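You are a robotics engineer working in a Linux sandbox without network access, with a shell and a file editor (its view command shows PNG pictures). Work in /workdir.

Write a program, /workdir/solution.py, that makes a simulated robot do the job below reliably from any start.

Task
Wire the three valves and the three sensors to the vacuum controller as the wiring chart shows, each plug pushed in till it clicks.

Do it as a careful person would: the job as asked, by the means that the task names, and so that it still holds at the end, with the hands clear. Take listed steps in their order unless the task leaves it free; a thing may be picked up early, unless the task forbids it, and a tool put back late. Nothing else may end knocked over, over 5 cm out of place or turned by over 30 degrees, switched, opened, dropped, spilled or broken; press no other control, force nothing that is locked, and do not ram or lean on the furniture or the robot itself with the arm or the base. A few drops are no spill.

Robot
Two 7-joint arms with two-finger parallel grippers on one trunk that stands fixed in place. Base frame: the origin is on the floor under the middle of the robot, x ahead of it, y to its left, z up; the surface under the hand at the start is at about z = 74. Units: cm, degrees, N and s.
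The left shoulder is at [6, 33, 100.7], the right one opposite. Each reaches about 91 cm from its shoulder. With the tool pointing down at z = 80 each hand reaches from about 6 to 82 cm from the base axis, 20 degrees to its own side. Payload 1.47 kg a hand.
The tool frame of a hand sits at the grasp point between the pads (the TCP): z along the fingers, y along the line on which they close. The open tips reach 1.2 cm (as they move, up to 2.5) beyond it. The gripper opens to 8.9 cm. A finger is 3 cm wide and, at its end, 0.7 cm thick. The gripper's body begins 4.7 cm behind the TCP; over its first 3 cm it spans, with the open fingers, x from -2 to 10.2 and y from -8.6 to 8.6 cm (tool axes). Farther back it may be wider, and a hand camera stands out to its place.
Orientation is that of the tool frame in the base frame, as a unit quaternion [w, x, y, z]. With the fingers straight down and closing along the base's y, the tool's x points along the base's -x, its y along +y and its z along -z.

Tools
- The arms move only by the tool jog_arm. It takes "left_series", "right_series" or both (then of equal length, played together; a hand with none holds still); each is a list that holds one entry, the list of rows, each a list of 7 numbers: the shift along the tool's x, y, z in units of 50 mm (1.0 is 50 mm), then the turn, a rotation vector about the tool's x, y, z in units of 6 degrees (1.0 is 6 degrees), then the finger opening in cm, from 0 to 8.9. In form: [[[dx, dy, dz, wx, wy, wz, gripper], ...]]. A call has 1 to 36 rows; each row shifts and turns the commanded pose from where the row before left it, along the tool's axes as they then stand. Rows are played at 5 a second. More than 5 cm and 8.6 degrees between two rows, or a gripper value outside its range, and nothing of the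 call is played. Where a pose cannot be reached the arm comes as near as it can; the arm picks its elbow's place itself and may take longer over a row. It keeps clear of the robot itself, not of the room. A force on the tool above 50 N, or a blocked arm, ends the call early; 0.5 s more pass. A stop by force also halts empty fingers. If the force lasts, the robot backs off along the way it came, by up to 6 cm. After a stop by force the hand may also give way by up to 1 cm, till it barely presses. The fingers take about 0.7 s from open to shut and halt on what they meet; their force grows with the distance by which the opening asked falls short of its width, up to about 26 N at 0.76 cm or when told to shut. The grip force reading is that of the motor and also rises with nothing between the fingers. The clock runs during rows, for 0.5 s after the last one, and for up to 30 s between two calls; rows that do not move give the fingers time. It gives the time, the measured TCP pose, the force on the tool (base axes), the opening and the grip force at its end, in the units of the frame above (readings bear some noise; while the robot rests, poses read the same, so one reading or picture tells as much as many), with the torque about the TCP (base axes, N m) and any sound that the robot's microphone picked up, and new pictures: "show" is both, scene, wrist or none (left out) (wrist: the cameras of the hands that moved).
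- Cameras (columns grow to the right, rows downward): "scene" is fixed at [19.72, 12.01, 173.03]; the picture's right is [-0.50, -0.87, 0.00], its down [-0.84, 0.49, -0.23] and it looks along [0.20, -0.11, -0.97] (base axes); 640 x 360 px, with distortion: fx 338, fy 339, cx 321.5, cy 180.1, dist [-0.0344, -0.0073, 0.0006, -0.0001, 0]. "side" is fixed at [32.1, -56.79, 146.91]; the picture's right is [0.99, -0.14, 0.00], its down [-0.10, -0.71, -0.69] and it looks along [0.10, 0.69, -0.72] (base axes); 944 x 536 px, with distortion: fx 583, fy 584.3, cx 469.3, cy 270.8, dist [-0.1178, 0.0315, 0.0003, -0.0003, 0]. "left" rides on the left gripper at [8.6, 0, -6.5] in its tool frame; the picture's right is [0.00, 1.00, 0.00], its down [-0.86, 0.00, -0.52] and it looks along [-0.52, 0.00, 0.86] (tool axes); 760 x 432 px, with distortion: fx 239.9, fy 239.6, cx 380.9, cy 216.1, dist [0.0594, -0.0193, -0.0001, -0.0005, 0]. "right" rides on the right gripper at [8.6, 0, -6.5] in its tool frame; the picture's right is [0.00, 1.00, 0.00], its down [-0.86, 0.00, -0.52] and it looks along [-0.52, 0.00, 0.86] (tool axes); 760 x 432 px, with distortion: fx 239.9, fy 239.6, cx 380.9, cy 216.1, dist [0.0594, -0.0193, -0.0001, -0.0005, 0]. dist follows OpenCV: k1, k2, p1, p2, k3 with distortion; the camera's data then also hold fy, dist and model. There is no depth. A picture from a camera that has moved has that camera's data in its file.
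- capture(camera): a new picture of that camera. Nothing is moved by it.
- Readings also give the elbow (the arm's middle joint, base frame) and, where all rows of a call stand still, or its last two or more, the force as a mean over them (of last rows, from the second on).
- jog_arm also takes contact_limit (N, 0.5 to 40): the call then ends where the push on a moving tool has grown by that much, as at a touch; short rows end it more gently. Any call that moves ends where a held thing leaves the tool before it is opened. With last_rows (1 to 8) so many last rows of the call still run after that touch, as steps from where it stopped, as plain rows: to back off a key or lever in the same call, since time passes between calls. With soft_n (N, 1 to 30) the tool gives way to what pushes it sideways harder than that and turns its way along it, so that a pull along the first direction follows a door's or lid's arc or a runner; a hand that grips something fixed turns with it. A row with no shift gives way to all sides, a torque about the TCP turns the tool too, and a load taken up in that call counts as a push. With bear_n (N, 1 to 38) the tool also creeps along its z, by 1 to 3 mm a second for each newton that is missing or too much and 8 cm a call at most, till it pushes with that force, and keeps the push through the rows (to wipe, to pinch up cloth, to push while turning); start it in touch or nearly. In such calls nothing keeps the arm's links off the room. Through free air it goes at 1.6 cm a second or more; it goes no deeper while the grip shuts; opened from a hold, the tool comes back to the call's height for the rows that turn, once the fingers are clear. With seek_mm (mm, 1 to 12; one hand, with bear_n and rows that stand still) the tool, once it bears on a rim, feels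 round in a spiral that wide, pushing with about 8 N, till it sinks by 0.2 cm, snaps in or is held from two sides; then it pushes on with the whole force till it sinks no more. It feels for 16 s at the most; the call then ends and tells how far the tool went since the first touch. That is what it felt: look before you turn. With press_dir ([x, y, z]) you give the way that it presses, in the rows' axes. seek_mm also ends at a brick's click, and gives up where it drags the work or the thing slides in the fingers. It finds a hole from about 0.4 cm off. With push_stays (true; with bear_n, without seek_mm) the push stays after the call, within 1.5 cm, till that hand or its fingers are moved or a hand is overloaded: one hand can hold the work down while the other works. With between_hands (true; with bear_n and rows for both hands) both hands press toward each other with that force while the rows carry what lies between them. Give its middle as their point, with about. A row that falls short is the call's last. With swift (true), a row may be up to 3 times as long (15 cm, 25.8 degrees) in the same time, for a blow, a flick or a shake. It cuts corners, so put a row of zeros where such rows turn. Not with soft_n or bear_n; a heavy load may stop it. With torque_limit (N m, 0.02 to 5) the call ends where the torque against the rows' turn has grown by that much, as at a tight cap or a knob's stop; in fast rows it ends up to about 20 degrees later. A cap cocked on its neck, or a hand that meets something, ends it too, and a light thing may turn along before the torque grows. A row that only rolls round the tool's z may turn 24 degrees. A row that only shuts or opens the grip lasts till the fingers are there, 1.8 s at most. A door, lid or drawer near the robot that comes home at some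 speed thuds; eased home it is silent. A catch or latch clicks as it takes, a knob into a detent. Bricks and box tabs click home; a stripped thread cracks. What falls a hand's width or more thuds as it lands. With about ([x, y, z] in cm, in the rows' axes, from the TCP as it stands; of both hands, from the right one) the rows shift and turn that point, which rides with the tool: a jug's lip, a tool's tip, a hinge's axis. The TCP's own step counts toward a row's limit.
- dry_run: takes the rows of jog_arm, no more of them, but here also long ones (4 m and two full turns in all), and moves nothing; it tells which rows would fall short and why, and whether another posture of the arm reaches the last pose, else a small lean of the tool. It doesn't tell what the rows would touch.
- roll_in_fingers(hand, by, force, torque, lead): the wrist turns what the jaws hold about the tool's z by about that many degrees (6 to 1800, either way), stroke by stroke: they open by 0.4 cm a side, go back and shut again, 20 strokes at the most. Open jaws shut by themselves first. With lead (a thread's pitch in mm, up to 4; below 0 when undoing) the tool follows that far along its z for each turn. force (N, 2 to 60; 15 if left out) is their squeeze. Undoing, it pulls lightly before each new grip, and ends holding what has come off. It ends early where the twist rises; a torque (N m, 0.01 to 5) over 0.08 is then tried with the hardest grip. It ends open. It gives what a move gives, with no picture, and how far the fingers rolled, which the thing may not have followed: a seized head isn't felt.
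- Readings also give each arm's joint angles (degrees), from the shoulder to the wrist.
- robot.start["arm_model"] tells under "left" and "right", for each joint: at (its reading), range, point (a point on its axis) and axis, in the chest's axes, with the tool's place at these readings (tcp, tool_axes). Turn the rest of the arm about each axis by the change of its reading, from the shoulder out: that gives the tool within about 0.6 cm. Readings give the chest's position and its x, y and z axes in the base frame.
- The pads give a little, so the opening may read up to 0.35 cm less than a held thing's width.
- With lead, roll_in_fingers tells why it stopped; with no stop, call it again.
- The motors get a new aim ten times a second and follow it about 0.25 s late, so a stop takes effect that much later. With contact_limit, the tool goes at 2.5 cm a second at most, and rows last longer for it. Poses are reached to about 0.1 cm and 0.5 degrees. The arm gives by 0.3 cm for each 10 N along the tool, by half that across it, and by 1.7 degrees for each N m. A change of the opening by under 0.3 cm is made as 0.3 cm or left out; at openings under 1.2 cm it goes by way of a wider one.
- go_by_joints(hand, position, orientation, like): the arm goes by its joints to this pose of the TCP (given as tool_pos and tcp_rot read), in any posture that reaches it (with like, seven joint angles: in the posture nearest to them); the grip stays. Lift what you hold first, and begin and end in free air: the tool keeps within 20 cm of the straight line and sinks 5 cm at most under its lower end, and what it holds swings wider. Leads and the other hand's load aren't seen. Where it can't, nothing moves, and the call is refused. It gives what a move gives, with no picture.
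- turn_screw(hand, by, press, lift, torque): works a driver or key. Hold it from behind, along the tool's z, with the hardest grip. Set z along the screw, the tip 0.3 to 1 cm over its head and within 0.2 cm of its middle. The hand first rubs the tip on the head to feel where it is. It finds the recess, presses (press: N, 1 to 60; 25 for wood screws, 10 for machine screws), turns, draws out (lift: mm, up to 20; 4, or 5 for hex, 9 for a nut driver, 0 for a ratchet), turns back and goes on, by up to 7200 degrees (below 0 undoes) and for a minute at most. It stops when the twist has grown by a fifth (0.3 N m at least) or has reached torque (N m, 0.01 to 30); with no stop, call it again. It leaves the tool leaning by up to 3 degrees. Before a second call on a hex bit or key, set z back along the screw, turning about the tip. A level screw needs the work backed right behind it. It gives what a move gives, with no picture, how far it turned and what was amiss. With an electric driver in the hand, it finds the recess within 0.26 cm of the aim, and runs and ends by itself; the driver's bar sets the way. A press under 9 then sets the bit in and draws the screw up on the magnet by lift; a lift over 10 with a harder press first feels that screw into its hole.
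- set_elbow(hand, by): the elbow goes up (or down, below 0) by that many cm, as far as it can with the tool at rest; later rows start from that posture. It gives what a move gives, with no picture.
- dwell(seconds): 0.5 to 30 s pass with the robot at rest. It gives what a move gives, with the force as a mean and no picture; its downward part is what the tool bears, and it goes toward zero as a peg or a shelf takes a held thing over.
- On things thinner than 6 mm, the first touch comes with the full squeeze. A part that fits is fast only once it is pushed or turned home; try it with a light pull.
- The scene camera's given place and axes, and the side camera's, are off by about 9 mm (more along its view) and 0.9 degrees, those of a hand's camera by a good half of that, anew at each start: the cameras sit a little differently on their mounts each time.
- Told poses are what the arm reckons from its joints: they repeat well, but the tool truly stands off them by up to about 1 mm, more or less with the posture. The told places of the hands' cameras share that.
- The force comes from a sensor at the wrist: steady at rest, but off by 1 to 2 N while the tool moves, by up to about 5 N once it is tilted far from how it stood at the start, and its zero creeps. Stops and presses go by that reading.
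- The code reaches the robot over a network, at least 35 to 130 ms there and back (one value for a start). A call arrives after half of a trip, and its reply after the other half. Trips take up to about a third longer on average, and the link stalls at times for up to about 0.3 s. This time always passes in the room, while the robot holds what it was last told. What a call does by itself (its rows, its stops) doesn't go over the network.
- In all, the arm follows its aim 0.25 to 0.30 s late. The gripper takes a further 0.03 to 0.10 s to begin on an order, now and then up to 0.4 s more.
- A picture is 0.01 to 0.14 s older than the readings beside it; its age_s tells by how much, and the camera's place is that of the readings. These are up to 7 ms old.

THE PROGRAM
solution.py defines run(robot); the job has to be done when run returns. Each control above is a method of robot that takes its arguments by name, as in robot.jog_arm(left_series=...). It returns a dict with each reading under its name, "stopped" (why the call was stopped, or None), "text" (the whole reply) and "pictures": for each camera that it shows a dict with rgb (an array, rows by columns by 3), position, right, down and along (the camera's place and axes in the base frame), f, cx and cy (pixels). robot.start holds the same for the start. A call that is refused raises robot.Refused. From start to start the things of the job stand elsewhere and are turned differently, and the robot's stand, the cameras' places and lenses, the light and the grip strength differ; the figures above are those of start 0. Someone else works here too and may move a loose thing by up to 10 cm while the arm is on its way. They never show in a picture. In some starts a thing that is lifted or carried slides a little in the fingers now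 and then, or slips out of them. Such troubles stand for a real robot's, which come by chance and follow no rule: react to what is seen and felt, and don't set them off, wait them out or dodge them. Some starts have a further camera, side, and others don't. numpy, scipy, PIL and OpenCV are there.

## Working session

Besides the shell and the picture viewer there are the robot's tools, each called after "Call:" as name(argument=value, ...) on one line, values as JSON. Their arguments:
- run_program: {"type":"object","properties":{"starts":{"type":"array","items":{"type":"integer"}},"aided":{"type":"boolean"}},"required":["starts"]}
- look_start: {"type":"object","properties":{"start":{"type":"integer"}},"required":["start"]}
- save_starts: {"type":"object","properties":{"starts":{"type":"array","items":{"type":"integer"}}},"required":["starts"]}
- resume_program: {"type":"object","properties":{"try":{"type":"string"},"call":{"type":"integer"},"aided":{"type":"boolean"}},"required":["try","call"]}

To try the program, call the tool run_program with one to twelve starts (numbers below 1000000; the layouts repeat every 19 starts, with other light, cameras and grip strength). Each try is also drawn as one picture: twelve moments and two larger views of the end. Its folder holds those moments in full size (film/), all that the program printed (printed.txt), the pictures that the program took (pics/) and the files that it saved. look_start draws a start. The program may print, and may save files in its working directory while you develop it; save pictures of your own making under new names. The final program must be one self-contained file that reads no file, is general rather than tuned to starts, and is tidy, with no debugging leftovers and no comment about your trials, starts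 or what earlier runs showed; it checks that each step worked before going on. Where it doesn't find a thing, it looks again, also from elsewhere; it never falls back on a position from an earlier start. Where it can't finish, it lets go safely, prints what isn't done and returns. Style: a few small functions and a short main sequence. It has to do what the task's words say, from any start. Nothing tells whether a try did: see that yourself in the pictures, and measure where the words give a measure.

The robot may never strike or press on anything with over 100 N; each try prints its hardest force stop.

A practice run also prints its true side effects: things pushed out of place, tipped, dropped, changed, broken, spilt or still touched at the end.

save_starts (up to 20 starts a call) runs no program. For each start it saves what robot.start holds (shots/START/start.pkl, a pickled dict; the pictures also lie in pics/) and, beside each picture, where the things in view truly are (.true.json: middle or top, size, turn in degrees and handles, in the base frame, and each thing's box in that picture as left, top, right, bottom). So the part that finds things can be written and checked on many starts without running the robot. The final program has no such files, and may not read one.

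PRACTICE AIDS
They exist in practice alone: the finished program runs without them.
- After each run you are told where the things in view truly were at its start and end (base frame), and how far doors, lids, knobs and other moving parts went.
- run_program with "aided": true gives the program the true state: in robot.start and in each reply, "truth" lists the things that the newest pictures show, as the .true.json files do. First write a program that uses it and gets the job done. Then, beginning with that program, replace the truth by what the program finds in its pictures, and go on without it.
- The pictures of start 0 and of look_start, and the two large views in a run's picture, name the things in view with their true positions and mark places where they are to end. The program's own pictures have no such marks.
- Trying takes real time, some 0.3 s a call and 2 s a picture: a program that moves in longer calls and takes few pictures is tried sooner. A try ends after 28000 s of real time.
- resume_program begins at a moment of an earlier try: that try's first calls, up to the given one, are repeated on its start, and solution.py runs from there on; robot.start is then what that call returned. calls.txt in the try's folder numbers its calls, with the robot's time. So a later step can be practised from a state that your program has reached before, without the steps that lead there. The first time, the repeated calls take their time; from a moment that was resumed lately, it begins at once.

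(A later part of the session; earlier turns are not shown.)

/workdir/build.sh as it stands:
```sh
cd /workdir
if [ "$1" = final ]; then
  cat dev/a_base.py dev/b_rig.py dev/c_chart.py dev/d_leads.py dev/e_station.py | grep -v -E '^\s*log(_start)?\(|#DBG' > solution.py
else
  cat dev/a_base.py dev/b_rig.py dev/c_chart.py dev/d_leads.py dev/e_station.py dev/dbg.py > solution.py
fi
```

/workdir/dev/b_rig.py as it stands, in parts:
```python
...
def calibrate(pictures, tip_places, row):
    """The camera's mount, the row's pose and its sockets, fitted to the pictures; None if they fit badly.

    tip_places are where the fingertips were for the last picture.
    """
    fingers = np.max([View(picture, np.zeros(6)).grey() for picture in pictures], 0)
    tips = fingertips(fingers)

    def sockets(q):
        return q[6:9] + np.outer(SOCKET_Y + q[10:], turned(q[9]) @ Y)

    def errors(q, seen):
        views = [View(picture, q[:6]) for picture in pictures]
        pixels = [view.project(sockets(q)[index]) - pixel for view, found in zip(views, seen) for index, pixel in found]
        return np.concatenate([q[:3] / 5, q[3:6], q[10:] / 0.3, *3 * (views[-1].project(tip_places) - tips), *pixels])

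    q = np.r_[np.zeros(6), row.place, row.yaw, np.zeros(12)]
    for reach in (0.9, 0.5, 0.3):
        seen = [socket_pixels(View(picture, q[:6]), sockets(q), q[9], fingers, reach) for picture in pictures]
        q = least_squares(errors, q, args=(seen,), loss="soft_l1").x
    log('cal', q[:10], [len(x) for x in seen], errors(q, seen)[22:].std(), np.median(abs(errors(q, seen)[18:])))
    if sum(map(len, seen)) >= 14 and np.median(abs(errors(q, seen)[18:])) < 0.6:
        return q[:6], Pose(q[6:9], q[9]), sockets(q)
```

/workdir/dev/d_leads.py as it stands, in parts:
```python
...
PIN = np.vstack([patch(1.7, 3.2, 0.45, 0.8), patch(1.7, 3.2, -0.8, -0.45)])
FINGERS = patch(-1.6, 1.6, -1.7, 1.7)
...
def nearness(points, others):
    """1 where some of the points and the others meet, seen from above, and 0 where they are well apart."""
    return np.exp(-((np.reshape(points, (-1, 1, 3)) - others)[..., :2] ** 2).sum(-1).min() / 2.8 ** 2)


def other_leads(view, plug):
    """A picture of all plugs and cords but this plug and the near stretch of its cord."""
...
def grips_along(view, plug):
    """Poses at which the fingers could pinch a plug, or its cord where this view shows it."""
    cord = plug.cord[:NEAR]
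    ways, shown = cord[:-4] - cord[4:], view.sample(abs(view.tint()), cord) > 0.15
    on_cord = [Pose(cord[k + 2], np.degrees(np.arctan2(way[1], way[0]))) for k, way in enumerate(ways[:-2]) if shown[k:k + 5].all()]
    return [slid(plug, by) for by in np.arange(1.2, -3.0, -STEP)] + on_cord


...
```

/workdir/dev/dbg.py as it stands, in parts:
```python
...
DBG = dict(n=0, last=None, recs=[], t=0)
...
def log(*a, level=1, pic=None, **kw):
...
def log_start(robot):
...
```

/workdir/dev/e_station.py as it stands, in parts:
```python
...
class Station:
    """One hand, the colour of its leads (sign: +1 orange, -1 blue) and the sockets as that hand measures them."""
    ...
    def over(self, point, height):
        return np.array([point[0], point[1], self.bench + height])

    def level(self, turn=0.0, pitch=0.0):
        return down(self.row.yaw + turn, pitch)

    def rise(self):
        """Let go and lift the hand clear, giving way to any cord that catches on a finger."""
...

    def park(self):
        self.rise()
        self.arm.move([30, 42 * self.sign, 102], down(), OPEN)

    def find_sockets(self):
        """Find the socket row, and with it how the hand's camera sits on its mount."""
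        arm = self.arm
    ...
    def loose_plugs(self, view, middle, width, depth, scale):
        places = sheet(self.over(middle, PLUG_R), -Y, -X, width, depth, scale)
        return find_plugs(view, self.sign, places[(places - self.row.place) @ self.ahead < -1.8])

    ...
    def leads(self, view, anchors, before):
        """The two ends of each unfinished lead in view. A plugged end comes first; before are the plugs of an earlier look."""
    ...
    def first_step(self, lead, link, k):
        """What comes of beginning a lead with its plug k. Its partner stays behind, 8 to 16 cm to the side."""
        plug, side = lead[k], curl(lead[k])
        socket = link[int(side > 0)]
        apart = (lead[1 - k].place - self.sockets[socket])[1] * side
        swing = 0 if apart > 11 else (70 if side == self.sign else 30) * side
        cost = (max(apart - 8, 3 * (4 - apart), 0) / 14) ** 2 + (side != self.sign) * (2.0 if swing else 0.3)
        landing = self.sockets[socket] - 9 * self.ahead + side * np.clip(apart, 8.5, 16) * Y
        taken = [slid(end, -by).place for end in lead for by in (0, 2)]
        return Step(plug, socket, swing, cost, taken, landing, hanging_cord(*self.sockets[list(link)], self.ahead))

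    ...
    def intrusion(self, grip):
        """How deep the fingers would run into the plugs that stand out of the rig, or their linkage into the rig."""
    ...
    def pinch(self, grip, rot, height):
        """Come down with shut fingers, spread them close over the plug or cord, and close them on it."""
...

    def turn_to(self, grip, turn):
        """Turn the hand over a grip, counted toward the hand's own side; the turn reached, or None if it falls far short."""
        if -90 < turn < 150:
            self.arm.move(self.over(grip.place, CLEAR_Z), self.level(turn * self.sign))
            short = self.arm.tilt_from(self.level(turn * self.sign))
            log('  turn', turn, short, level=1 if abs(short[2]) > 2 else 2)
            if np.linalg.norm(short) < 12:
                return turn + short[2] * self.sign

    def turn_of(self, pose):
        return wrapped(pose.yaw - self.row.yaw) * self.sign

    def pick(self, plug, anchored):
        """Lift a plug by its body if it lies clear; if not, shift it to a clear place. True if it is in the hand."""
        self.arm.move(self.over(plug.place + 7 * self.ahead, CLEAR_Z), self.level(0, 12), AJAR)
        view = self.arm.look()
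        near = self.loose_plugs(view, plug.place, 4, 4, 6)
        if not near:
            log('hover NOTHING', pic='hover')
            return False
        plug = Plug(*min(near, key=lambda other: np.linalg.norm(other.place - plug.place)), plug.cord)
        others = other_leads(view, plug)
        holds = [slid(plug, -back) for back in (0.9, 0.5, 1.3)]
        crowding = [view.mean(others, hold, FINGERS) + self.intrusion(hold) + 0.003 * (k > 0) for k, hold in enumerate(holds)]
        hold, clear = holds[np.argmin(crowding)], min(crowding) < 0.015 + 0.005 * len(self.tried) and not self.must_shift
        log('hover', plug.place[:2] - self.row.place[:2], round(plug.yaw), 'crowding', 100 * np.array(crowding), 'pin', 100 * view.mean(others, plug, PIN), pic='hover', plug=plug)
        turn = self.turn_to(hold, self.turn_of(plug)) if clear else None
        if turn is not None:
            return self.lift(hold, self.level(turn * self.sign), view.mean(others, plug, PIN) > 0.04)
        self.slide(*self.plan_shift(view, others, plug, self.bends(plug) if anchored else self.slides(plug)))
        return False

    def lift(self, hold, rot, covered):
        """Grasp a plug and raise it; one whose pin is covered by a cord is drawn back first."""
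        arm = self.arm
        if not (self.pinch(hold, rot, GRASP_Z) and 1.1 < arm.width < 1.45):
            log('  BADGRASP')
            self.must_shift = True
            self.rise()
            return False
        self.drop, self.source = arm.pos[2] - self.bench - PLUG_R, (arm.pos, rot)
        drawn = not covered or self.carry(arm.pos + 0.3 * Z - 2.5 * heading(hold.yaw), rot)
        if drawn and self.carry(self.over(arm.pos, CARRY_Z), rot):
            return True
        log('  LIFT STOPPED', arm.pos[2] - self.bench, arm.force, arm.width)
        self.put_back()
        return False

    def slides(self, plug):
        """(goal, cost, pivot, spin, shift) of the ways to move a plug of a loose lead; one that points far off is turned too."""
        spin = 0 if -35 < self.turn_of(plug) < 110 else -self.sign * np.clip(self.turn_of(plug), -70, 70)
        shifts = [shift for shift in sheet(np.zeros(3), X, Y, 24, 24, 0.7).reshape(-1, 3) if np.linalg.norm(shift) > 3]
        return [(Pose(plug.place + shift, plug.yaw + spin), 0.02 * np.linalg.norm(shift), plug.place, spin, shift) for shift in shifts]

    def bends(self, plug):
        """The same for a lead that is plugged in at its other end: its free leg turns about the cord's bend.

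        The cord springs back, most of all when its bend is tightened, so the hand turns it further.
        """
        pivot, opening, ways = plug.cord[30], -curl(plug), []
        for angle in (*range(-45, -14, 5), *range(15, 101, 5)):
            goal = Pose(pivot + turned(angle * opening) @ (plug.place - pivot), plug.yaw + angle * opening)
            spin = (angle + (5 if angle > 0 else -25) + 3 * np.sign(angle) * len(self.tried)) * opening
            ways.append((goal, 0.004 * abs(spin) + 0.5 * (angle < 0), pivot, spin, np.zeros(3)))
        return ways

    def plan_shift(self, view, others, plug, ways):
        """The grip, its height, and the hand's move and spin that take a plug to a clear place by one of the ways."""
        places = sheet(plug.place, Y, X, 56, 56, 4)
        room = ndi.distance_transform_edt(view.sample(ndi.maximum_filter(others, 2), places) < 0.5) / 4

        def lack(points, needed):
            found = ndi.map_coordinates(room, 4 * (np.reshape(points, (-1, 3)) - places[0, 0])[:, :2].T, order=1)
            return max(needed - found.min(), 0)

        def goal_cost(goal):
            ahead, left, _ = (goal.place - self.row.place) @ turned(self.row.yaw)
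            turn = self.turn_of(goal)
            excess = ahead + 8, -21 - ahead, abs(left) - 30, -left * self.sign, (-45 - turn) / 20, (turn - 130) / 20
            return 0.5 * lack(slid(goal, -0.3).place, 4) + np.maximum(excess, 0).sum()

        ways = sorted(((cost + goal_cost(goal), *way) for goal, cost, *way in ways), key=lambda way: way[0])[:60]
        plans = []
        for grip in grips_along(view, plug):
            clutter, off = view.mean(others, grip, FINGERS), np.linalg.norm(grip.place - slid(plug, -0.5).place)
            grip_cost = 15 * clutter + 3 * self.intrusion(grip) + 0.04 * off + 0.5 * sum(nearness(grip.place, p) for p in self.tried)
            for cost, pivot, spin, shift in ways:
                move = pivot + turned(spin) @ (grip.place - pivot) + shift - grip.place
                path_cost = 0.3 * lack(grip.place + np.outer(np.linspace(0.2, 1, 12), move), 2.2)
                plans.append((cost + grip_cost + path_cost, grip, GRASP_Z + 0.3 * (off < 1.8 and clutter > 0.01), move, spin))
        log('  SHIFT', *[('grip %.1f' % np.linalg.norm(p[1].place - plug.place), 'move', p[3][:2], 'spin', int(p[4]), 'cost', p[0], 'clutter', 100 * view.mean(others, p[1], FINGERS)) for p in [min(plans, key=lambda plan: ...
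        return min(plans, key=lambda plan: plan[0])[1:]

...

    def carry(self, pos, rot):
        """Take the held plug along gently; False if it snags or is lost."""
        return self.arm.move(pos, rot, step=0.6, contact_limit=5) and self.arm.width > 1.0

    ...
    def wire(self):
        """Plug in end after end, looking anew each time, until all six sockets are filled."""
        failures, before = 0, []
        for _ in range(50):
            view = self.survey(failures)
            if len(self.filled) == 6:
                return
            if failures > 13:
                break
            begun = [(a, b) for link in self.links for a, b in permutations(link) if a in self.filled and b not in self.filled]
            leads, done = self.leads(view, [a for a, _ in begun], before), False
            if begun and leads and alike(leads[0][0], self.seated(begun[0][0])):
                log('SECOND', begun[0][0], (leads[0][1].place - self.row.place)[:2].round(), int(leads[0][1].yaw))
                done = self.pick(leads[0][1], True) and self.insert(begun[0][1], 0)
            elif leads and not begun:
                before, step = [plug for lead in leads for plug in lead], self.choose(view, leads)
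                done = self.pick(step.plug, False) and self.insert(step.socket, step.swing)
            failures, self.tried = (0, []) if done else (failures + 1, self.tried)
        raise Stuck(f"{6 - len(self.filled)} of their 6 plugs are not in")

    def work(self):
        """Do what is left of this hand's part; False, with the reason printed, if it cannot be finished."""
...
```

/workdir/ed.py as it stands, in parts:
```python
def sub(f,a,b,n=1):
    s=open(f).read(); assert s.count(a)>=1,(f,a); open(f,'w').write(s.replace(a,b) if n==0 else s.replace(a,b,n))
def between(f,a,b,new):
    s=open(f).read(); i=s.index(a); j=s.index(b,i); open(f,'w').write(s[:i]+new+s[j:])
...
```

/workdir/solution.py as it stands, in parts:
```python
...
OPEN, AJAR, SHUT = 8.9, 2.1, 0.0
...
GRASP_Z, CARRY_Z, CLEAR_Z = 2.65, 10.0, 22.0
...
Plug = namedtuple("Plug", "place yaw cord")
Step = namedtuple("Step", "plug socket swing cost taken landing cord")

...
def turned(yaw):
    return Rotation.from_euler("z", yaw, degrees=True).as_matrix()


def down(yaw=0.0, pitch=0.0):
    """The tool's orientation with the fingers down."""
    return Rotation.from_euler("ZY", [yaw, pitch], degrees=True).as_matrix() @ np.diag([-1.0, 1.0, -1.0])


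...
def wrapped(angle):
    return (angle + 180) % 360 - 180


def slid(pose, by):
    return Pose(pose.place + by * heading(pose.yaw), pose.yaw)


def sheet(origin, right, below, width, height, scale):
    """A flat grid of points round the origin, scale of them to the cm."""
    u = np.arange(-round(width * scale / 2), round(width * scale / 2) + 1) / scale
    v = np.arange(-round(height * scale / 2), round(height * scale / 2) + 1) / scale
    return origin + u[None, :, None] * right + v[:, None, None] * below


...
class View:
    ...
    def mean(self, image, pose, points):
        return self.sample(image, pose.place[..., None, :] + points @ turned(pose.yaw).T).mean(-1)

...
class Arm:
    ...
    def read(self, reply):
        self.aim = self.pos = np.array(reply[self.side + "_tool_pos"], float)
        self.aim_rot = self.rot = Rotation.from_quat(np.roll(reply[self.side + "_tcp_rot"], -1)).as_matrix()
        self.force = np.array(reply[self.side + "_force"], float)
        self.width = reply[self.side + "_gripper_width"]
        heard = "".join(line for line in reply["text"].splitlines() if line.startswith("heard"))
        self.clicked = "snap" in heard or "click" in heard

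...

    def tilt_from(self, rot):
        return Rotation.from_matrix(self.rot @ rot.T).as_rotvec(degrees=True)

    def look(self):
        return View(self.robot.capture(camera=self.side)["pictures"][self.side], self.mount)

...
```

Call:
run_program(starts=[0], aided=true)

```text
start 0: the program ran to its end; ended at 319 s after 160 calls; force stops 0; side effects: none; picture: runs/017_start0/film.png
truly, at the start (base frame, cm): orange lead middle [31.5, 13.6, 74.5]; orange plug middle [40.6, 11.0, 74.6], turned 64.0 degrees; orange plug middle [38.6, 7.6, 74.6], turned 63.0 degrees; orange lead middle [33.6, 18.9, 74.3]; orange plug middle [42.6, 21.6, 74.6], turned 96.0 degrees; orange plug middle [42.8, 18.0, 74.6], turned 98.0 degrees; orange lead middle [31.5, 34.5, 74.3]; orange plug middle [40.9, 33.7, 74.6], turned 71.0 degrees; orange plug middle [39.4, 29.4, 74.6], turned 71.0 degrees; blue lead middle [38.6, -0.2, 74.3]; blue plug middle [48.1, 2.0, 74.6], turned 89.0 degrees; blue plug middle [48.0, -2.6, 74.6], turned 89.0 degrees; blue lead middle [30.3, -5.9, 74.3]; blue plug middle [40.0, -6.5, 74.6], turned 73.0 degrees; blue plug middle [38.7, -10.9, 74.6], turned 73.0 degrees; blue lead middle [37.0, -22.0, 74.3]
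truly, at the end (base frame, cm): orange lead middle [31.5, 13.6, 74.5]; orange plug middle [40.6, 11.0, 74.6], turned 64.0 degrees; orange plug middle [38.6, 7.6, 74.6], turned 63.0 degrees; orange lead middle [33.6, 18.9, 74.3]; orange plug middle [42.6, 21.6, 74.6], turned 96.0 degrees; orange plug middle [42.8, 18.0, 74.6], turned 98.0 degrees; orange lead middle [31.5, 34.5, 74.3]; orange plug middle [40.9, 33.7, 74.6], turned 71.0 degrees; orange plug middle [39.4, 29.4, 74.6], turned 71.0 degrees; blue lead middle [38.6, -0.2, 74.3]; blue plug middle [48.1, 2.0, 74.6], turned 89.0 degrees; blue plug middle [48.0, -2.6, 74.6], turned 89.0 degrees; blue lead middle [30.3, -5.9, 74.3]; blue plug middle [40.0, -6.5, 74.6], turned 73.0 degrees; blue plug middle [38.7, -10.9, 74.6], turned 73.0 degrees; blue lead middle [37.0, -22.0, 74.3]

park [ 30. -42. 102.] yaw [ 0.  0. -0.] elbow [-11. -50. 118.] q [  38.  -62.  -36.  143.  -32.   93. -163.]
elbow [ 30. -42. 102.] yaw [ 0.  0. -0.] elbow [ -0. -62. 106.] q [  70.  -86.  -41.  139.  -47.  117. -138.]
survey [ 42. -13. 101.] yaw [0. 0. 0.] elbow [ 20. -49. 122.] q [ 117.  -48.  -65.  120.  -43.   87. -115.]
  -60 [49. -4. 96.] [49. -4. 84.] yaw [ 0.  0. 60.] elbow [ 31. -43. 113.] q [ 148.  -64.  -95.  110.  -66.   77. -166.]
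  0 [31.  7. 96.] [31.  7. 84.] yaw [ 0.  0. -0.] elbow [ 26. -32. 123.] q [ 168.  -38. -104.  123.  -45.   56.  -90.]
  70 [ 54. -34.  96.] [ 54. -34.  84.] yaw [  0.   0. -70.] elbow [ 18. -52. 120.] q [ 109.  -47. -100.  120.  -53.   63.  -75.]
  -40 [ 48. -26.  96.] [ 48. -26.  84.] yaw [-0.  0. 40.] elbow [ 20. -57. 112.] q [ 109.  -69.  -85.  130.  -70.   81. -162.]
survey [ 42. -13. 101.] yaw [0. 0. 0.] elbow [ 19. -49. 122.] q [ 116.  -47.  -65.  120.  -41.   86. -116.]
  160 [ 46. -35.  96.] [ 46. -35.  84.] yaw [   0.   -0. -160.] elbow [ 11. -42. 129.] q [ 86. -18. -89. 140. -26.  44.  -3.]
  -60 [54.  8. 96.] [55.  8. 84.] yaw [ 0. -0. 60.] elbow [ 33. -29. 112.] q [  -2.   63.   70.   78.  -59.   78. -171.]
  0 [56.  6. 96.] [56.  6. 84.] yaw [ 0. -0. -0.] elbow [ 32. -28. 115.] q [   0.   56.   60.   79.  -50.   72. -116.]
  70 [52. -0. 96.] [52.  0. 84.] yaw [  0.  -0. -70.] elbow [ 27. -32. 122.] q [ -9.  39.  54. 102. -37.  58. -51.]
survey [ 42. -13. 101.] yaw [ 0. -0. -0.] elbow [ 15. -46. 126.] q [ -73.   36.  117.  121.  -32.   79. -123.]
  -40 [ 56. -17.  96.] [ 56. -17.  84.] yaw [ 0. -0. 40.] elbow [ 26. -46. 118.] q [ -44.   51.   76.  110.  -55.   66. -167.]
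  160 [ 39. -11.  96.] [ 39. -11.  84.] yaw [  -0.   -0. -160.] elbow [ 10. -32. 130.] q [-100.    3.  134.  143.   -4.   39.   16.]
  -60 [31.  2. 96.] [31.  2. 84.] yaw [ 0.  0. 60.] elbow [ 23. -35. 125.] q [ -26.   32.   83.  132.  -42.   52. -155.]
  0 [ 50. -22.  96.] [ 50. -22.  84.] yaw [-0.  0. -0.] elbow [ 20. -47. 123.] q [ -61.   39.   81.  127.  -48.   57. -132.]
survey [ 42. -13. 101.] yaw [-0.  0.  0.] elbow [ 14. -45. 126.] q [ -75.   33.  118.  121.  -30.   78. -125.]
  70 [ 48. -10.  96.] [ 48. -10.  84.] yaw [  0.   0. -70.] elbow [ 21. -36. 126.] q [-28.  24.  60. 123. -28.  48. -60.]
  -40 [ 60. -37.  96.] [ 59. -36.  96.] yaw [ 0.  0. 37.] elbow [ 27. -54. 102.] q [ -55.   92.  122.   97.  -88.  122. -176.]
park [ 30. -42. 102.] yaw [-0.  0.  0.] elbow [  9. -63. 100.] q [ -90.  100.  145.  136.  -51.  134. -124.]
```

```bash
cd /workdir && head -22 runs/017_start0/printed.txt | cut -c1-150; python3 - <<'E'
import cv2,numpy as np,glob,os
ims=[]
for s in range(19):
    f='/workdir/shots/%d/pics/000_scene.png'%s
    if os.path.exists(f): ims.append(cv2.resize(cv2.imread(f),(400,225)))
while len(ims)%4: ims.append(np.zeros_like(ims[0]))
cv2.imwrite('/workdir/v/z.png',np.vstack([np.hstack(ims[i:i+4]) for i in range(0,len(ims),4)]))
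E
```

```text
park [ 30.  42. 102.] yaw [-0.  0.  0.] elbow [-11.  50. 118.] q [  38.  -62.  -37.  143.  -32.   93. -163.]
elbow [ 30.  42. 102.] yaw [-0.  0.  0.] elbow [ -4.  60. 110.] q [  62.  -80.  -41.  140.  -44.  110. -145.]
survey [ 42.  13. 101.] yaw [-0.  0.  0.] elbow [ 15.  46. 126.] q [ 108.  -36.  -63.  121.  -33.   79. -123.]
  -60 [49.  4. 96.] [49.  4. 84.] yaw [  0.  -0. -60.] elbow [ 30.  41. 117.] q [ 149.  -55. -100.  111.  -59.   70. -169.]
  0 [31. -7. 96.] [31. -7. 84.] yaw [-0.  0. -0.] elbow [ 23.  30. 125.] q [ 172.  -30. -110.  124.  -37.   51.  -96.]
  70 [54. 34. 96.] [54. 34. 84.] yaw [ 0.  0. 70.] elbow [ 18.  50. 122.] q [ 111.  -40. -105.  120.  -46.   58.  -79.]
  -40 [48. 26. 96.] [48. 25. 84.] yaw [ -0.   0. -40.] elbow [ 19.  56. 115.] q [ 108.  -62.  -87.  130.  -66.   74. -165.]
survey [ 42.  13. 101.] yaw [0. 0. 0.] elbow [ 17.  47. 125.] q [ 112.  -40.  -65.  120.  -36.   82. -120.]
  160 [46. 35. 96.] [46. 35. 84.] yaw [  0.  -0. 160.] elbow [ 11.  36. 130.] q [ 81.  -6. -84. 141.  -9.  40. -16.]
  -60 [54. -8. 96.] [55. -8. 84.] yaw [  0.   0. -60.] elbow [ 33.  29. 112.] q [  -1.   63.   70.   78.  -59.   78. -171.]
  0 [56. -6. 96.] [56. -7. 84.] yaw [ 0. -0. -0.] elbow [ 32.  28. 115.] q [   0.   57.   60.   79.  -50.   73. -116.]
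  70 [52.  0. 96.] [52.  0. 84.] yaw [-0. -0. 70.] elbow [ 27.  32. 121.] q [ -9.  39.  54. 102. -37.  58. -50.]
survey [ 42.  13. 101.] yaw [ 0. -0. -0.] elbow [ 16.  46. 126.] q [ -71.   37.  117.  121.  -34.   80. -123.]
  -40 [56. 17. 96.] [56. 17. 84.] yaw [ -0.   0. -40.] elbow [ 26.  46. 118.] q [ -45.   52.   77.  110.  -56.   68. -166.]
  160 [39. 11. 96.] [39. 11. 84.] yaw [ -0.  -0. 160.] elbow [ 10.  32. 130.] q [-99.   4. 132. 143.  -5.  40.  17.]
  -60 [31. -2. 96.] [31. -2. 84.] yaw [ -0.  -0. -60.] elbow [ 24.  36. 124.] q [ -27.   35.   85.  132.  -46.   54. -152.]
  0 [50. 22. 96.] [50. 22. 84.] yaw [ 0. -0. -0.] elbow [ 20.  48. 122.] q [ -61.   41.   82.  126.  -50.   59. -130.]
survey [ 42.  13. 101.] yaw [-0.  0.  0.] elbow [ 15.  46. 126.] q [ -72.   36.  117.  121.  -32.   79. -123.]
  70 [48. 10. 96.] [48. 10. 84.] yaw [ 0.  0. 70.] elbow [ 21.  36. 126.] q [-29.  25.  61. 122. -30.  49. -60.]
  -40 [60. 37. 96.] [59. 36. 96.] yaw [  0.   0. -38.] elbow [ 26.  55. 102.] q [ -55.   93.  122.   97.  -88.  122. -175.]
park [ 30.  42. 102.] yaw [0. 0. 0.] elbow [  9.  63. 100.] q [ -90.  100.  145.  136.  -51.  134. -124.]
park [ 30. -42. 102.] yaw [ 0.  0. -0.] elbow [-11. -50. 118.] q [  38.  -62.  -36.  143.  -32.   93. -163.]
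```

View /workdir/v/z.png

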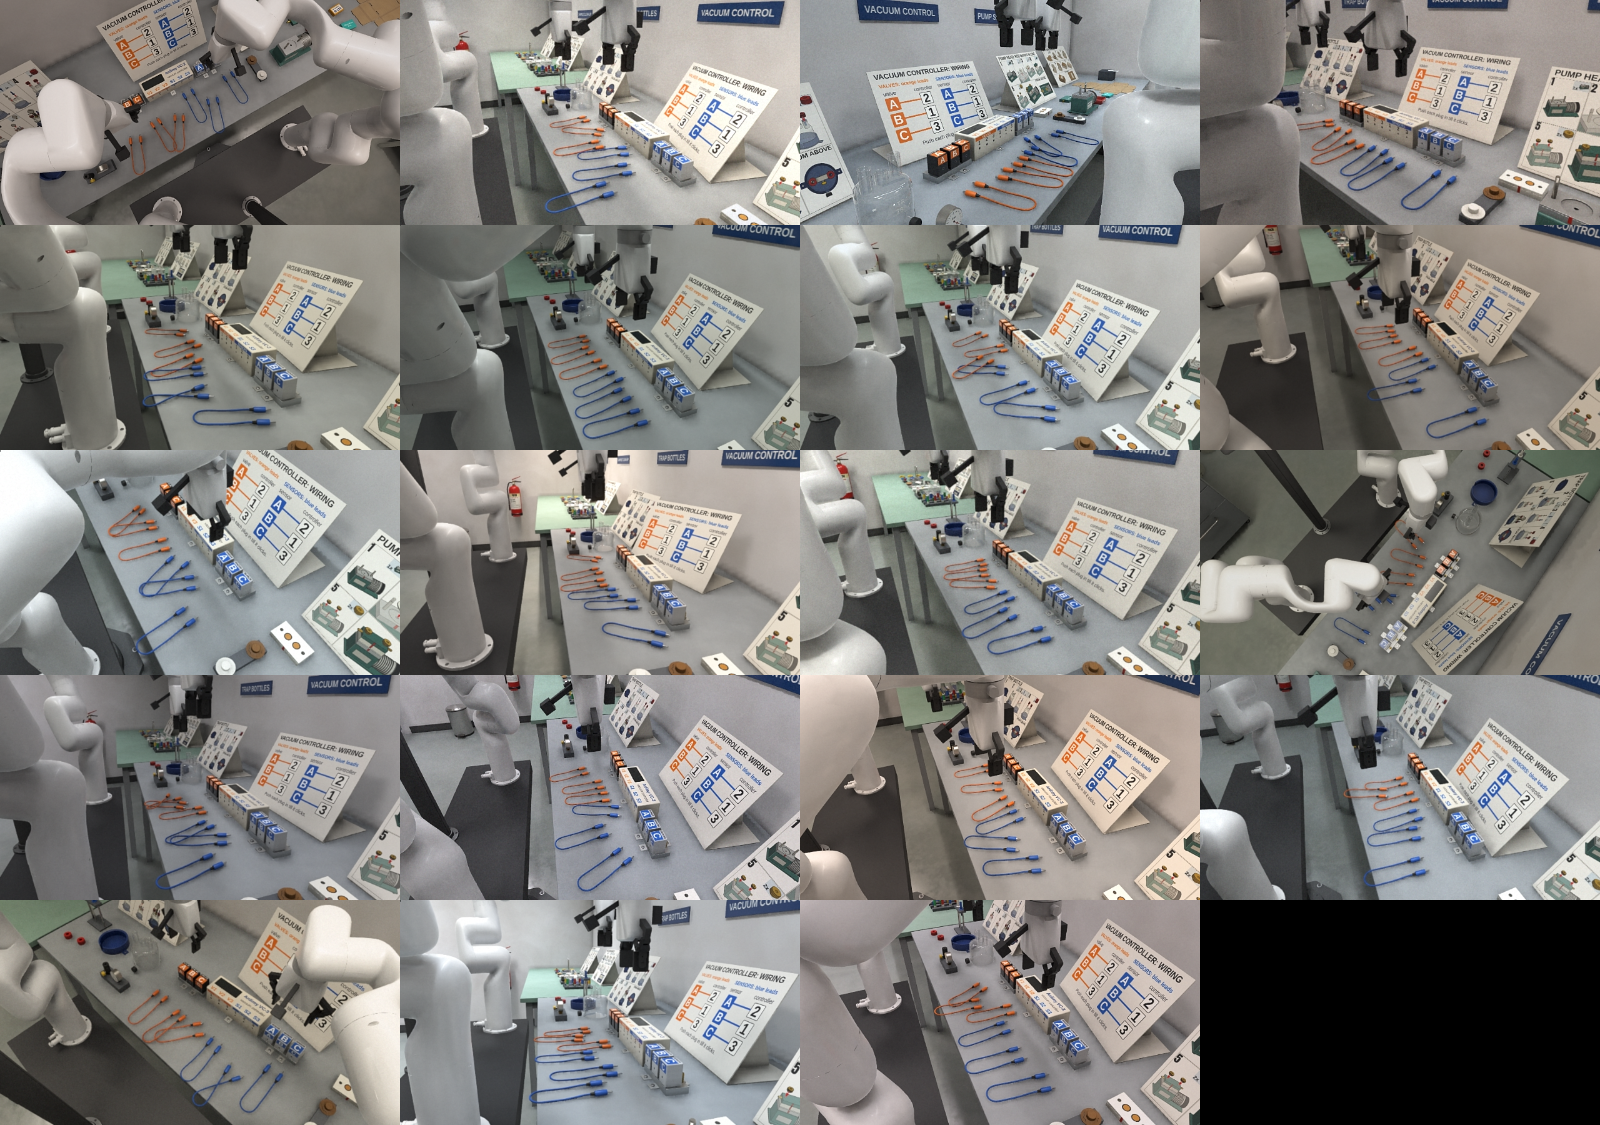

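```bash
cd /workdir && cp -r dev dev_014 && cat > /tmp/e.py <<'EOF'
from ed import *
sub(A, '''Step = namedtuple("Step", "plug socket swing cost taken landing cord")''',
 '''Step = namedtuple("Step", "plug partner socket swing cost taken landing cord")
Shift = namedtuple("Shift", "cost grip height lift move spin")''')
sub(A, '''        self.width = reply[self.side + "_gripper_width"]
''', '''        self.width, self.elbow = reply[self.side + "_gripper_width"], reply[self.side + "_elbow"]
''')
sub(A, '''    def tilt_from(self''', '''    def set_elbow(self, z):
        if abs(z - self.elbow[2]) > 2:
            self.read(self.robot.set_elbow(hand=self.side, by=z - self.elbow[2]))

    def tilt_from(self''')
sub(E, '''    def park(self):
        self.rise()
        self.arm.move([30, 42 * self.sign, 102], down(), OPEN)
''', '''    def park(self):
        """Take the hand aside, with the elbow out so that the wrist has room to turn inward."""
        self.rise()
        self.arm.move([30, 42 * self.sign, 102], down(), OPEN)
        self.arm.set_elbow(110)
''')
sub(E, "return Step(plug, socket,", "return Step(plug, lead[1 - k], socket,")
between(E, "    def turn_to(self", "    def turn_of(self", '''    def turn_to(self, place, turn):
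        """Turn the hand over a place, counted toward the hand's own side; the turn reached, or None if it falls far short."""
        for _ in range(2 if -80 < turn < 176 else 0):
            self.arm.move(self.over(place, CLEAR_Z), self.level(turn * self.sign))
            short = self.arm.tilt_from(self.level(turn * self.sign))
            log('  turn', turn, short, self.arm.elbow, level=1 if abs(short[2]) > 2 else 2)
            if np.linalg.norm(short) < 9:
                return turn + np.clip(2 * short[2] * self.sign, 0, 11) * (np.linalg.norm(short) > 1)
            self.park()

''')
between(E, "    def pick(self", "    def lift(self", '''    def pick(self, plug, partner=None):
        """Lift a plug by its body if it lies clear; if not, shift it to a clear place. True if it is in the hand.

        partner is the lead's other plug, if that is loose too.
        """
        self.arm.move(self.over(plug.place + 7 * self.ahead, CLEAR_Z), self.level(0, 12), AJAR)
        view = self.arm.look()
        near = self.loose_plugs(view, plug.place, 4, 4, 6)
        if not near:
            log('hover NOTHING', pic='hover')
            return False
        plug = Plug(*min(near, key=lambda other: np.linalg.norm(other.place - plug.place)), plug.cord)
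        others = other_leads(view, plug)
        holds = [slid(plug, -back) for back in (0.9, 0.5, 1.3)]
        crowding = [view.mean(others, hold, FINGERS) + self.intrusion(hold) + 0.003 * (k > 0) for k, hold in enumerate(holds)]
        hold, clear = holds[np.argmin(crowding)], min(crowding) < 0.015 + 0.003 * len(self.tried) and not self.must_shift
        log('hover', plug.place[:2] - self.row.place[:2], round(plug.yaw), 'crowding', 100 * np.array(crowding), 'pin', 100 * view.mean(others, plug, PIN), pic='hover', plug=plug)
        turn = self.turn_to(hold.place, self.turn_of(plug)) if clear else None
        if turn is not None:
            return self.lift(hold, self.level(turn * self.sign), view.mean(others, plug, PIN) > 0.04)
        if not partner:
            shifts = self.shifts(view, plug, self.bends(plug, *range(-45, -14, 5), *range(15, 101, 5)))
        elif view.mean(others * other_leads(view, partner), hold, FINGERS) + self.intrusion(hold) < 0.01 < min(crowding):
            shifts = [shift for end in (plug, partner) for shift in self.shifts(view, end, self.bends(end, *range(35, 91, 5)), 3.5)]
        else:
            shifts = self.shifts(view, plug, self.slides(plug))
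        p = min(shifts, key=lambda shift: shift.cost)  #DBG
        log('  SHIFT', 'grip', (p.grip.place - plug.place) @ turned(plug.yaw), 'move', p.move[:2], 'spin', int(p.spin), 'lift', p.lift, 'cost', p.cost)
        self.slide(min(shifts, key=lambda shift: shift.cost))
        return False

''')
sub(E, "    def bends(self, plug):\n        \"\"\"The same for a lead that is plugged in at its other end: its free leg turns about the cord's bend.",
 "    def bends(self, plug, *angles):\n        \"\"\"The same for turning the plug's leg about the cord's bend, which opens by one of the angles.")
sub(E, "for angle in (*range(-45, -14, 5), *range(15, 101, 5)):", "for angle in angles:")
sub(E, "+ 3 * np.sign(angle) * len(self.tried)) * opening", "+ 3 * np.sign(angle) * min(len(self.tried), 8)) * opening")
between(E, "    def plan_shift(self", "        places = sheet(plug.place, Y, X, 56", '''    def shifts(self, view, plug, ways, lift=0.6):
        """The grips and moves that take a plug to a clear place by one of the ways."""
        others = other_leads(view, plug)
''')
between(E, "        plans = []\n", "    def carry(self", '''        shifts = []
        for grip in grips_along(view, plug):
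            clutter, off = view.mean(others, grip, FINGERS), np.linalg.norm(grip.place - slid(plug, -0.5).place)
            grip_cost = 15 * clutter + 3 * self.intrusion(grip) + 0.07 * lift * off + 0.5 * sum(nearness(grip.place, p) for p in self.tried)
            for cost, pivot, spin, shift in ways:
                move = pivot + turned(spin) @ (grip.place - pivot) + shift - grip.place
                path_cost = 0.3 * lack(grip.place + np.outer(np.linspace(0.2, 1, 12), move), 2.2)
                shifts.append(Shift(cost + grip_cost + path_cost, grip, GRASP_Z + 0.3 * (off < 1.8 and clutter > 0.01), lift, move, spin))
        return shifts

    def slide(self, shift):
        """Pinch a plug or its cord, with the hand whichever way round leaves the wrist room, and move it over the bench."""
        arm, grip, spin = self.arm, shift.grip, shift.spin * self.sign
        turns = self.turn_of(grip), wrapped(self.turn_of(grip) + 180)
        for turn in sorted(turns, key=lambda turn: not -65 < turn + spin < 175):
            end = min(turn + spin, 175)
            if -80 < turn and end < -20:
                end = self.turn_to(grip.place + shift.move, max(end, -79))
            turn = None if end is None else self.turn_to(grip.place, turn)
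            if turn is not None:
                break
        if turn is not None and self.pinch(grip, self.level(turn * self.sign), shift.height):
            start = self.over(arm.pos, GRASP_Z + shift.lift)
            arm.move(start, arm.rot, step=0.3, contact_limit=4)
            arm.move(start + shift.move, self.level(end * self.sign), step=0.35, contact_limit=3.5)
            log('  shifted', arm.pos - start, turn, spin, arm.tilt_from(self.level(turn * self.sign))[2] * self.sign, arm.width, arm.force)
            arm.move(self.over(arm.pos, GRASP_Z + 0.6), arm.rot, step=0.3, contact_limit=4)
        self.tried.append(grip.place)
        self.must_shift = False
        self.rise()

''')
sub(E, "done = self.pick(leads[0][1], True) and", "done = self.pick(leads[0][1]) and")
sub(E, "done = self.pick(step.plug, False) and", "done = self.pick(step.plug, step.partner) and")
sub(E, "for _ in range(50):\n            view = self.survey", "for _ in range(70):\n            view = self.survey")
sub(E, "if failures > 13:", "if failures > 19:")
EOF
PYTHONPATH=. python3 /tmp/e.py && cat ed.py && sh build.sh && python3 -c "import ast;ast.parse(open('solution.py').read())" && sed -n '350,353p;362,367p' runs/014_start11/calls.txt
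```

```text
def sub(f,a,b,n=1):
    s=open(f).read(); assert s.count(a)>=1,(f,a); open(f,'w').write(s.replace(a,b) if n==0 else s.replace(a,b,n))
def between(f,a,b,new):
    s=open(f).read(); i=s.index(a); j=s.index(b,i); open(f,'w').write(s[:i]+new+s[j:])
A,B,C,D,E=['/workdir/dev/%s.py'%n for n in ('a_base','b_rig','c_chart','d_leads','e_station')]
350 623.9 s jog_arm
351 625.7 s jog_arm
352 625.8 s capture
353 628.3 s jog_arm
362 651.9 s jog_arm
363 653.4 s jog_arm
364 661.7 s jog_arm
365 664.3 s jog_arm
366 664.4 s capture
367 667.0 s jog_arm
```

```bash
cd /workdir && cat > /tmp/e.py <<'EOF'
from ed import *
sub(E, "return turn + np.clip(2 * short[2] * self.sign, 0, 11) * (np.linalg.norm(short) > 1)", "return turn + 1.5 * short[2] * self.sign")
EOF
PYTHONPATH=. python3 /tmp/e.py && cat > tb.sh <<'EOF'
# tb.sh side sign "clicked list" [extra python]
cd /workdir; sh build.sh
cat >> solution.py <<E

def run(robot):
    log_start(robot)
    s = Station(robot, "$1", $2)
    s.clicked = $3
    $4
    s.park()
    s.work()
E
EOF
sh tb.sh right -1 "[7,8,9,11]"
```

```text
(no output)
```

Call:
resume_program(try="014_start11", call=351, aided=true)

```text
start 11: the program ran to its end; ended at 690 s after 56 calls; force stops 0; side effects: none; picture: runs/018_start11/film.png
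truly, at the start (base frame, cm): orange lead middle [33.2, 1.1, 74.3]; orange plug middle [40.0, 7.8, 74.6], turned 122.0 degrees; orange plug middle [42.2, 3.7, 74.6], turned 122.0 degrees; orange lead middle [31.1, 12.8, 74.3]; orange plug middle [39.1, 18.0, 74.6], turned 109.0 degrees; orange plug middle [40.6, 13.7, 74.6], turned 109.0 degrees; orange lead middle [23.8, 23.9, 74.3]; orange plug middle [33.3, 24.5, 74.6], turned 80.0 degrees; orange plug middle [32.4, 20.0, 74.6], turned 80.0 degrees; blue lead middle [30.9, -9.1, 74.8]; blue plug middle [39.6, -5.0, 74.6], turned -58.0 degrees; blue plug middle [39.7, -8.2, 74.7], turned -94.0 degrees; blue lead middle [26.0, -12.5, 74.3]; blue plug middle [35.7, -11.2, 74.6], turned 84.0 degrees; blue plug middle [35.1, -15.8, 74.6], turned 84.0 degrees; blue lead middle [31.5, -29.6, 74.3]
truly, at the end (base frame, cm): orange lead middle [38.2, 9.9, 76.2]; orange plug middle [46.7, 16.8, 77.5], turned 91.0 degrees; orange plug middle [46.7, 2.9, 77.6], turned 90.0 degrees; orange lead middle [38.0, 15.9, 75.9]; orange plug middle [46.8, 21.5, 77.6], turned 90.0 degrees; orange plug middle [46.8, 10.5, 77.6], turned 90.0 degrees; orange lead middle [39.1, 16.5, 76.6]; orange plug middle [46.8, 26.2, 77.6], turned 90.0 degrees; orange plug middle [46.7, 6.8, 77.6], turned 89.0 degrees; blue lead middle [38.2, -5.3, 74.4]; blue plug middle [44.6, -10.9, 74.7], turned -119.0 degrees; blue plug middle [43.9, -13.1, 74.8], turned -151.0 degrees; blue lead middle [39.4, -11.3, 76.1]; blue plug middle [47.0, -14.8, 77.6], turned 90.0 degrees; blue plug middle [47.0, -4.7, 77.6], turned 90.0 degrees; blue lead middle [38.4, -16.3, 76.3]
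The sensors are not wired: the sockets were not found
```

```bash
cd /workdir && cut -c1-200 runs/018_start11/log.txt | head -30; grep -E "spot|cal " runs/014_start11/log.txt | cut -c1-200
```

```text
    4 spot 0.73 ([48.6   1.5  77.05] 0)
   14 cal [-0.45  0.29 -0.47 -0.06 -0.22 -0.17 48.24  0.92 77.58 -0.04] (2 2 2 1 2) 0.36 0.25
   17 spot 0.71 ([48.6   1.5  77.05] 0)
   27 cal [-0.36  0.21 -0.44 -0.15 -0.21 -0.15 48.23  0.99 77.52 -0.1 ] (1 2 2 1 2) 0.17 0.10
   30 spot 0.69 ([48.6   1.25 77.05] 0)
   40 cal [-0.33  0.3  -0.49  0.23 -0.21 -0.14 48.08  1.01 77.54 -0.  ] (2 2 2 1 2) 0.42 0.26
   43 spot 0.72 ([48.6   1.5  77.05] 0)
   53 cal [-0.32  0.28 -0.46  0.22 -0.24 -0.16 48.16  0.99 77.46 -0.06] (2 1 2 0 2) 0.21 0.12
   56 FAIL the sockets were not found
    6 spot 0.87 ([48.2  1.  77.3] 0)
   16 cal [-0.09 -0.14  0.12 -0.19 -0.02 -0.43 48.18  0.96 77.57  0.02] (12 7 5 6 7) 0.18 0.12
  186 spot 0.72 ([48.6   1.5  77.05] 0)
  196 cal [-0.35  0.23 -0.5  -0.08 -0.16 -0.21 48.12  1.02 77.62 -0.01] (6 4 5 4 5) 0.37 0.20
```

```bash
cd /workdir && echo "sed -i 's/seen)) >= 14/seen)) >= 7/' solution.py" >> tb.sh && sh tb.sh right -1 "[7,8,9,11]" && grep -c "seen)) >= 7" solution.py
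```

```text
1
```

Call:
resume_program(try="014_start11", call=351, aided=true)

```text
start 11: the program ran to its end; ended at 820 s after 105 calls; force stops 0; side effects: none; picture: runs/019_start11/film.png
truly, at the start (base frame, cm): orange lead middle [33.2, 1.1, 74.3]; orange plug middle [40.0, 7.8, 74.6], turned 122.0 degrees; orange plug middle [42.2, 3.7, 74.6], turned 122.0 degrees; orange lead middle [31.1, 12.8, 74.3]; orange plug middle [39.1, 18.0, 74.6], turned 109.0 degrees; orange plug middle [40.6, 13.7, 74.6], turned 109.0 degrees; orange lead middle [23.8, 23.9, 74.3]; orange plug middle [33.3, 24.5, 74.6], turned 80.0 degrees; orange plug middle [32.4, 20.0, 74.6], turned 80.0 degrees; blue lead middle [30.9, -9.1, 74.8]; blue plug middle [39.6, -5.0, 74.6], turned -58.0 degrees; blue plug middle [39.7, -8.2, 74.7], turned -94.0 degrees; blue lead middle [26.0, -12.5, 74.3]; blue plug middle [35.7, -11.2, 74.6], turned 84.0 degrees; blue plug middle [35.1, -15.8, 74.6], turned 84.0 degrees; blue lead middle [31.5, -29.6, 74.3]
truly, at the end (base frame, cm): orange lead middle [38.2, 9.9, 75.9]; orange plug middle [46.7, 16.8, 77.5], turned 91.0 degrees; orange plug middle [46.7, 3.0, 77.5], turned 90.0 degrees; orange lead middle [38.0, 15.9, 75.9]; orange plug middle [46.8, 21.5, 77.6], turned 90.0 degrees; orange plug middle [46.8, 10.5, 77.6], turned 90.0 degrees; orange lead middle [39.1, 16.5, 76.6]; orange plug middle [46.8, 26.2, 77.6], turned 90.0 degrees; orange plug middle [46.7, 6.8, 77.6], turned 89.0 degrees; blue lead middle [30.2, 2.9, 74.5]; blue plug middle [38.7, 5.6, 74.7], turned -65.0 degrees; blue plug middle [39.5, 2.6, 74.8], turned -99.0 degrees; blue lead middle [39.4, -11.3, 76.1]; blue plug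 middle [47.0, -14.8, 77.6], turned 90.0 degrees; blue plug middle [47.0, -4.7, 77.6], turned 90.0 degrees; blue lead middle [38.4, -16.3, 76.3]
The sensors are not wired: 2 of their 6 plugs are not in
```

```bash
cd /workdir && grep -v "^#" runs/019_start11/log.txt | sed 's/TRUE.*//' | cut -c1-170 | head -50; python3 recs.py 019_start11 3 1.1 crop=150,20,630,330 2 3 4 5 6 7
```

```text
    4 spot 0.73 ([48.6   1.5  77.05] 0)
   14 cal [-0.44  0.22 -0.44 -0.07 -0.14 -0.3  48.15  0.95 77.54  0.14] (2 2 2 1 2) 0.37 0.25
   17   chart rows 0.15 3
   17   spell ABC (0 1 2) [0.84 0.67 0.95] 0.82
   17   spell 123 (1 0 2) [0.92 0.8  0.73] 0.77
   17 [001_chart] chart ((7 9) (6 10) (8 11))
   19 [002_survey] survey 0 (7 8 9 11) [0.92 0.92 0.97 0.97] 
   19   plugs 2 2 (([ -3.5  -12.02] -28) ([ -4.21 -14.04] -54)) 
   19   pairs ((0 1)) [11.8] margin 87.20
   19 PLAN ((6 -70 [ -4. -14.] -12)) 11.18
   21 [003_hover] hover [ -4.31 -13.98] -59 crowding [182.37 189.4  145.  ] pin 41.96 
   21   SHIFT grip [-10.27   0.67  -0.35] move [-11.43   4.29] spin 0 lift 0.60 cost 1.24
   26   pinch [-0.    0.1  -0.06] 
   27   width 0.33 [ 0.3  0.4 -0.5]
   29   shifted [-11.32   4.18  -0.02] 64.31 0 -0.01 0.33 [ 0.2  0.5 -0.6]
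   34 [004_survey] survey 1 (7 8 9 11) [0.93 0.94 0.98 0.98] 
   34   plugs 2 2 (([-14.33  -7.2 ] -22) ([-14.56  -9.23] -52)) 
   34   pairs ((0 1)) [4.49] margin 94.51
   34 PLAN ((10 0 [-14.  -7.] -9)) 9.46
   36 [005_hover] hover [-14.42  -7.18] -23 crowding [12.5  13.89 10.84] pin 0.00 
   36   SHIFT grip [ 1.73 -2.52  0.  ] move [6.22 9.55] spin 43 lift 3.50 cost 1.25
   41   pinch [ 0.09 -0.02  0.55] TOUCH
   45 [006_survey] survey 2 (7 8 9 11) [0.97 0.97 0.98 0.97] 
   45   plugs 2 2 (([-14.68  -9.06] -50) ([-14.41  -7.07] -21)) 
   45   pairs ((0 1)) [5.96] margin 93.04
   45 PLAN ((10 0 [-14.  -7.] -9)) 9.86
   47 [007_hover] hover [-14.36  -7.06] -22 crowding [11.98 12.85 10.68] pin 0.00 
   47   SHIFT grip [-2.4  0.   0. ] move [-7.77 -4.73] spin -46 lift 3.50 cost 1.48
   52   pinch [-0.05  0.05  0.58] TOUCH
   56 [008_survey] survey 3 (7 8 9 11) [0.95 0.95 0.98 0.98] 
   56   plugs 2 2 (([-14.41  -9.01] -51) ([-14.11  -6.99] -21)) 
   56   pairs ((0 1)) [25.] margin 74.00
   56 PLAN ((10 0 [-14.  -7.] -9)) 9.47
   58 [009_hover] hover [-14.13  -6.99] -22 crowding [12.42 13.04 11.  ] pin 0.00 
   58   SHIFT grip [ 1.53 -2.58  0.  ] move [ 6.08 11.44] spin 49 lift 3.50 cost 1.90
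   63   pinch [-0.02 -0.02  0.01] 
   64   width 1.25 [ 0.   0.5 -0.4]
   66   shifted [ 6.07 11.53 -0.01] 51.51 -49 -49.77 1.29 [ 0.2  0.  -0.9]
   71 [010_survey] survey 4 (7 8 9 11) [0.93 0.92 0.96 0.97] 
   71   plugs 1 2 (([-8.75  1.5 ] -5)) WARN
   73 [011_survey] survey 5 (7 8 9 11) [0.93 0.92 0.97 0.97] 
   73   plugs 1 2 (([-8.77  1.49] -7)) WARN
   75 [012_survey] survey 6 (7 8 9 11) [0.93 0.93 0.97 0.98] 
   75   plugs 1 2 (([-8.79  1.52] -5)) WARN
   77 [013_survey] survey 7 (7 8 9 11) [0.93 0.95 0.98 0.98] 
   77   plugs 1 2 (([-8.72  1.49] -7)) WARN
   79 [014_survey] survey 8 (7 8 9 11) [0.97 0.96 0.98 0.98] 
   79   plugs 1 2 (([-8.8   1.55] -4)) WARN
   81 [015_survey] survey 9 (7 8 9 11) [0.95 0.95 0.98 0.98] 
   81   plugs 1 2 (([-8.71  1.54] -5)) WARN
```

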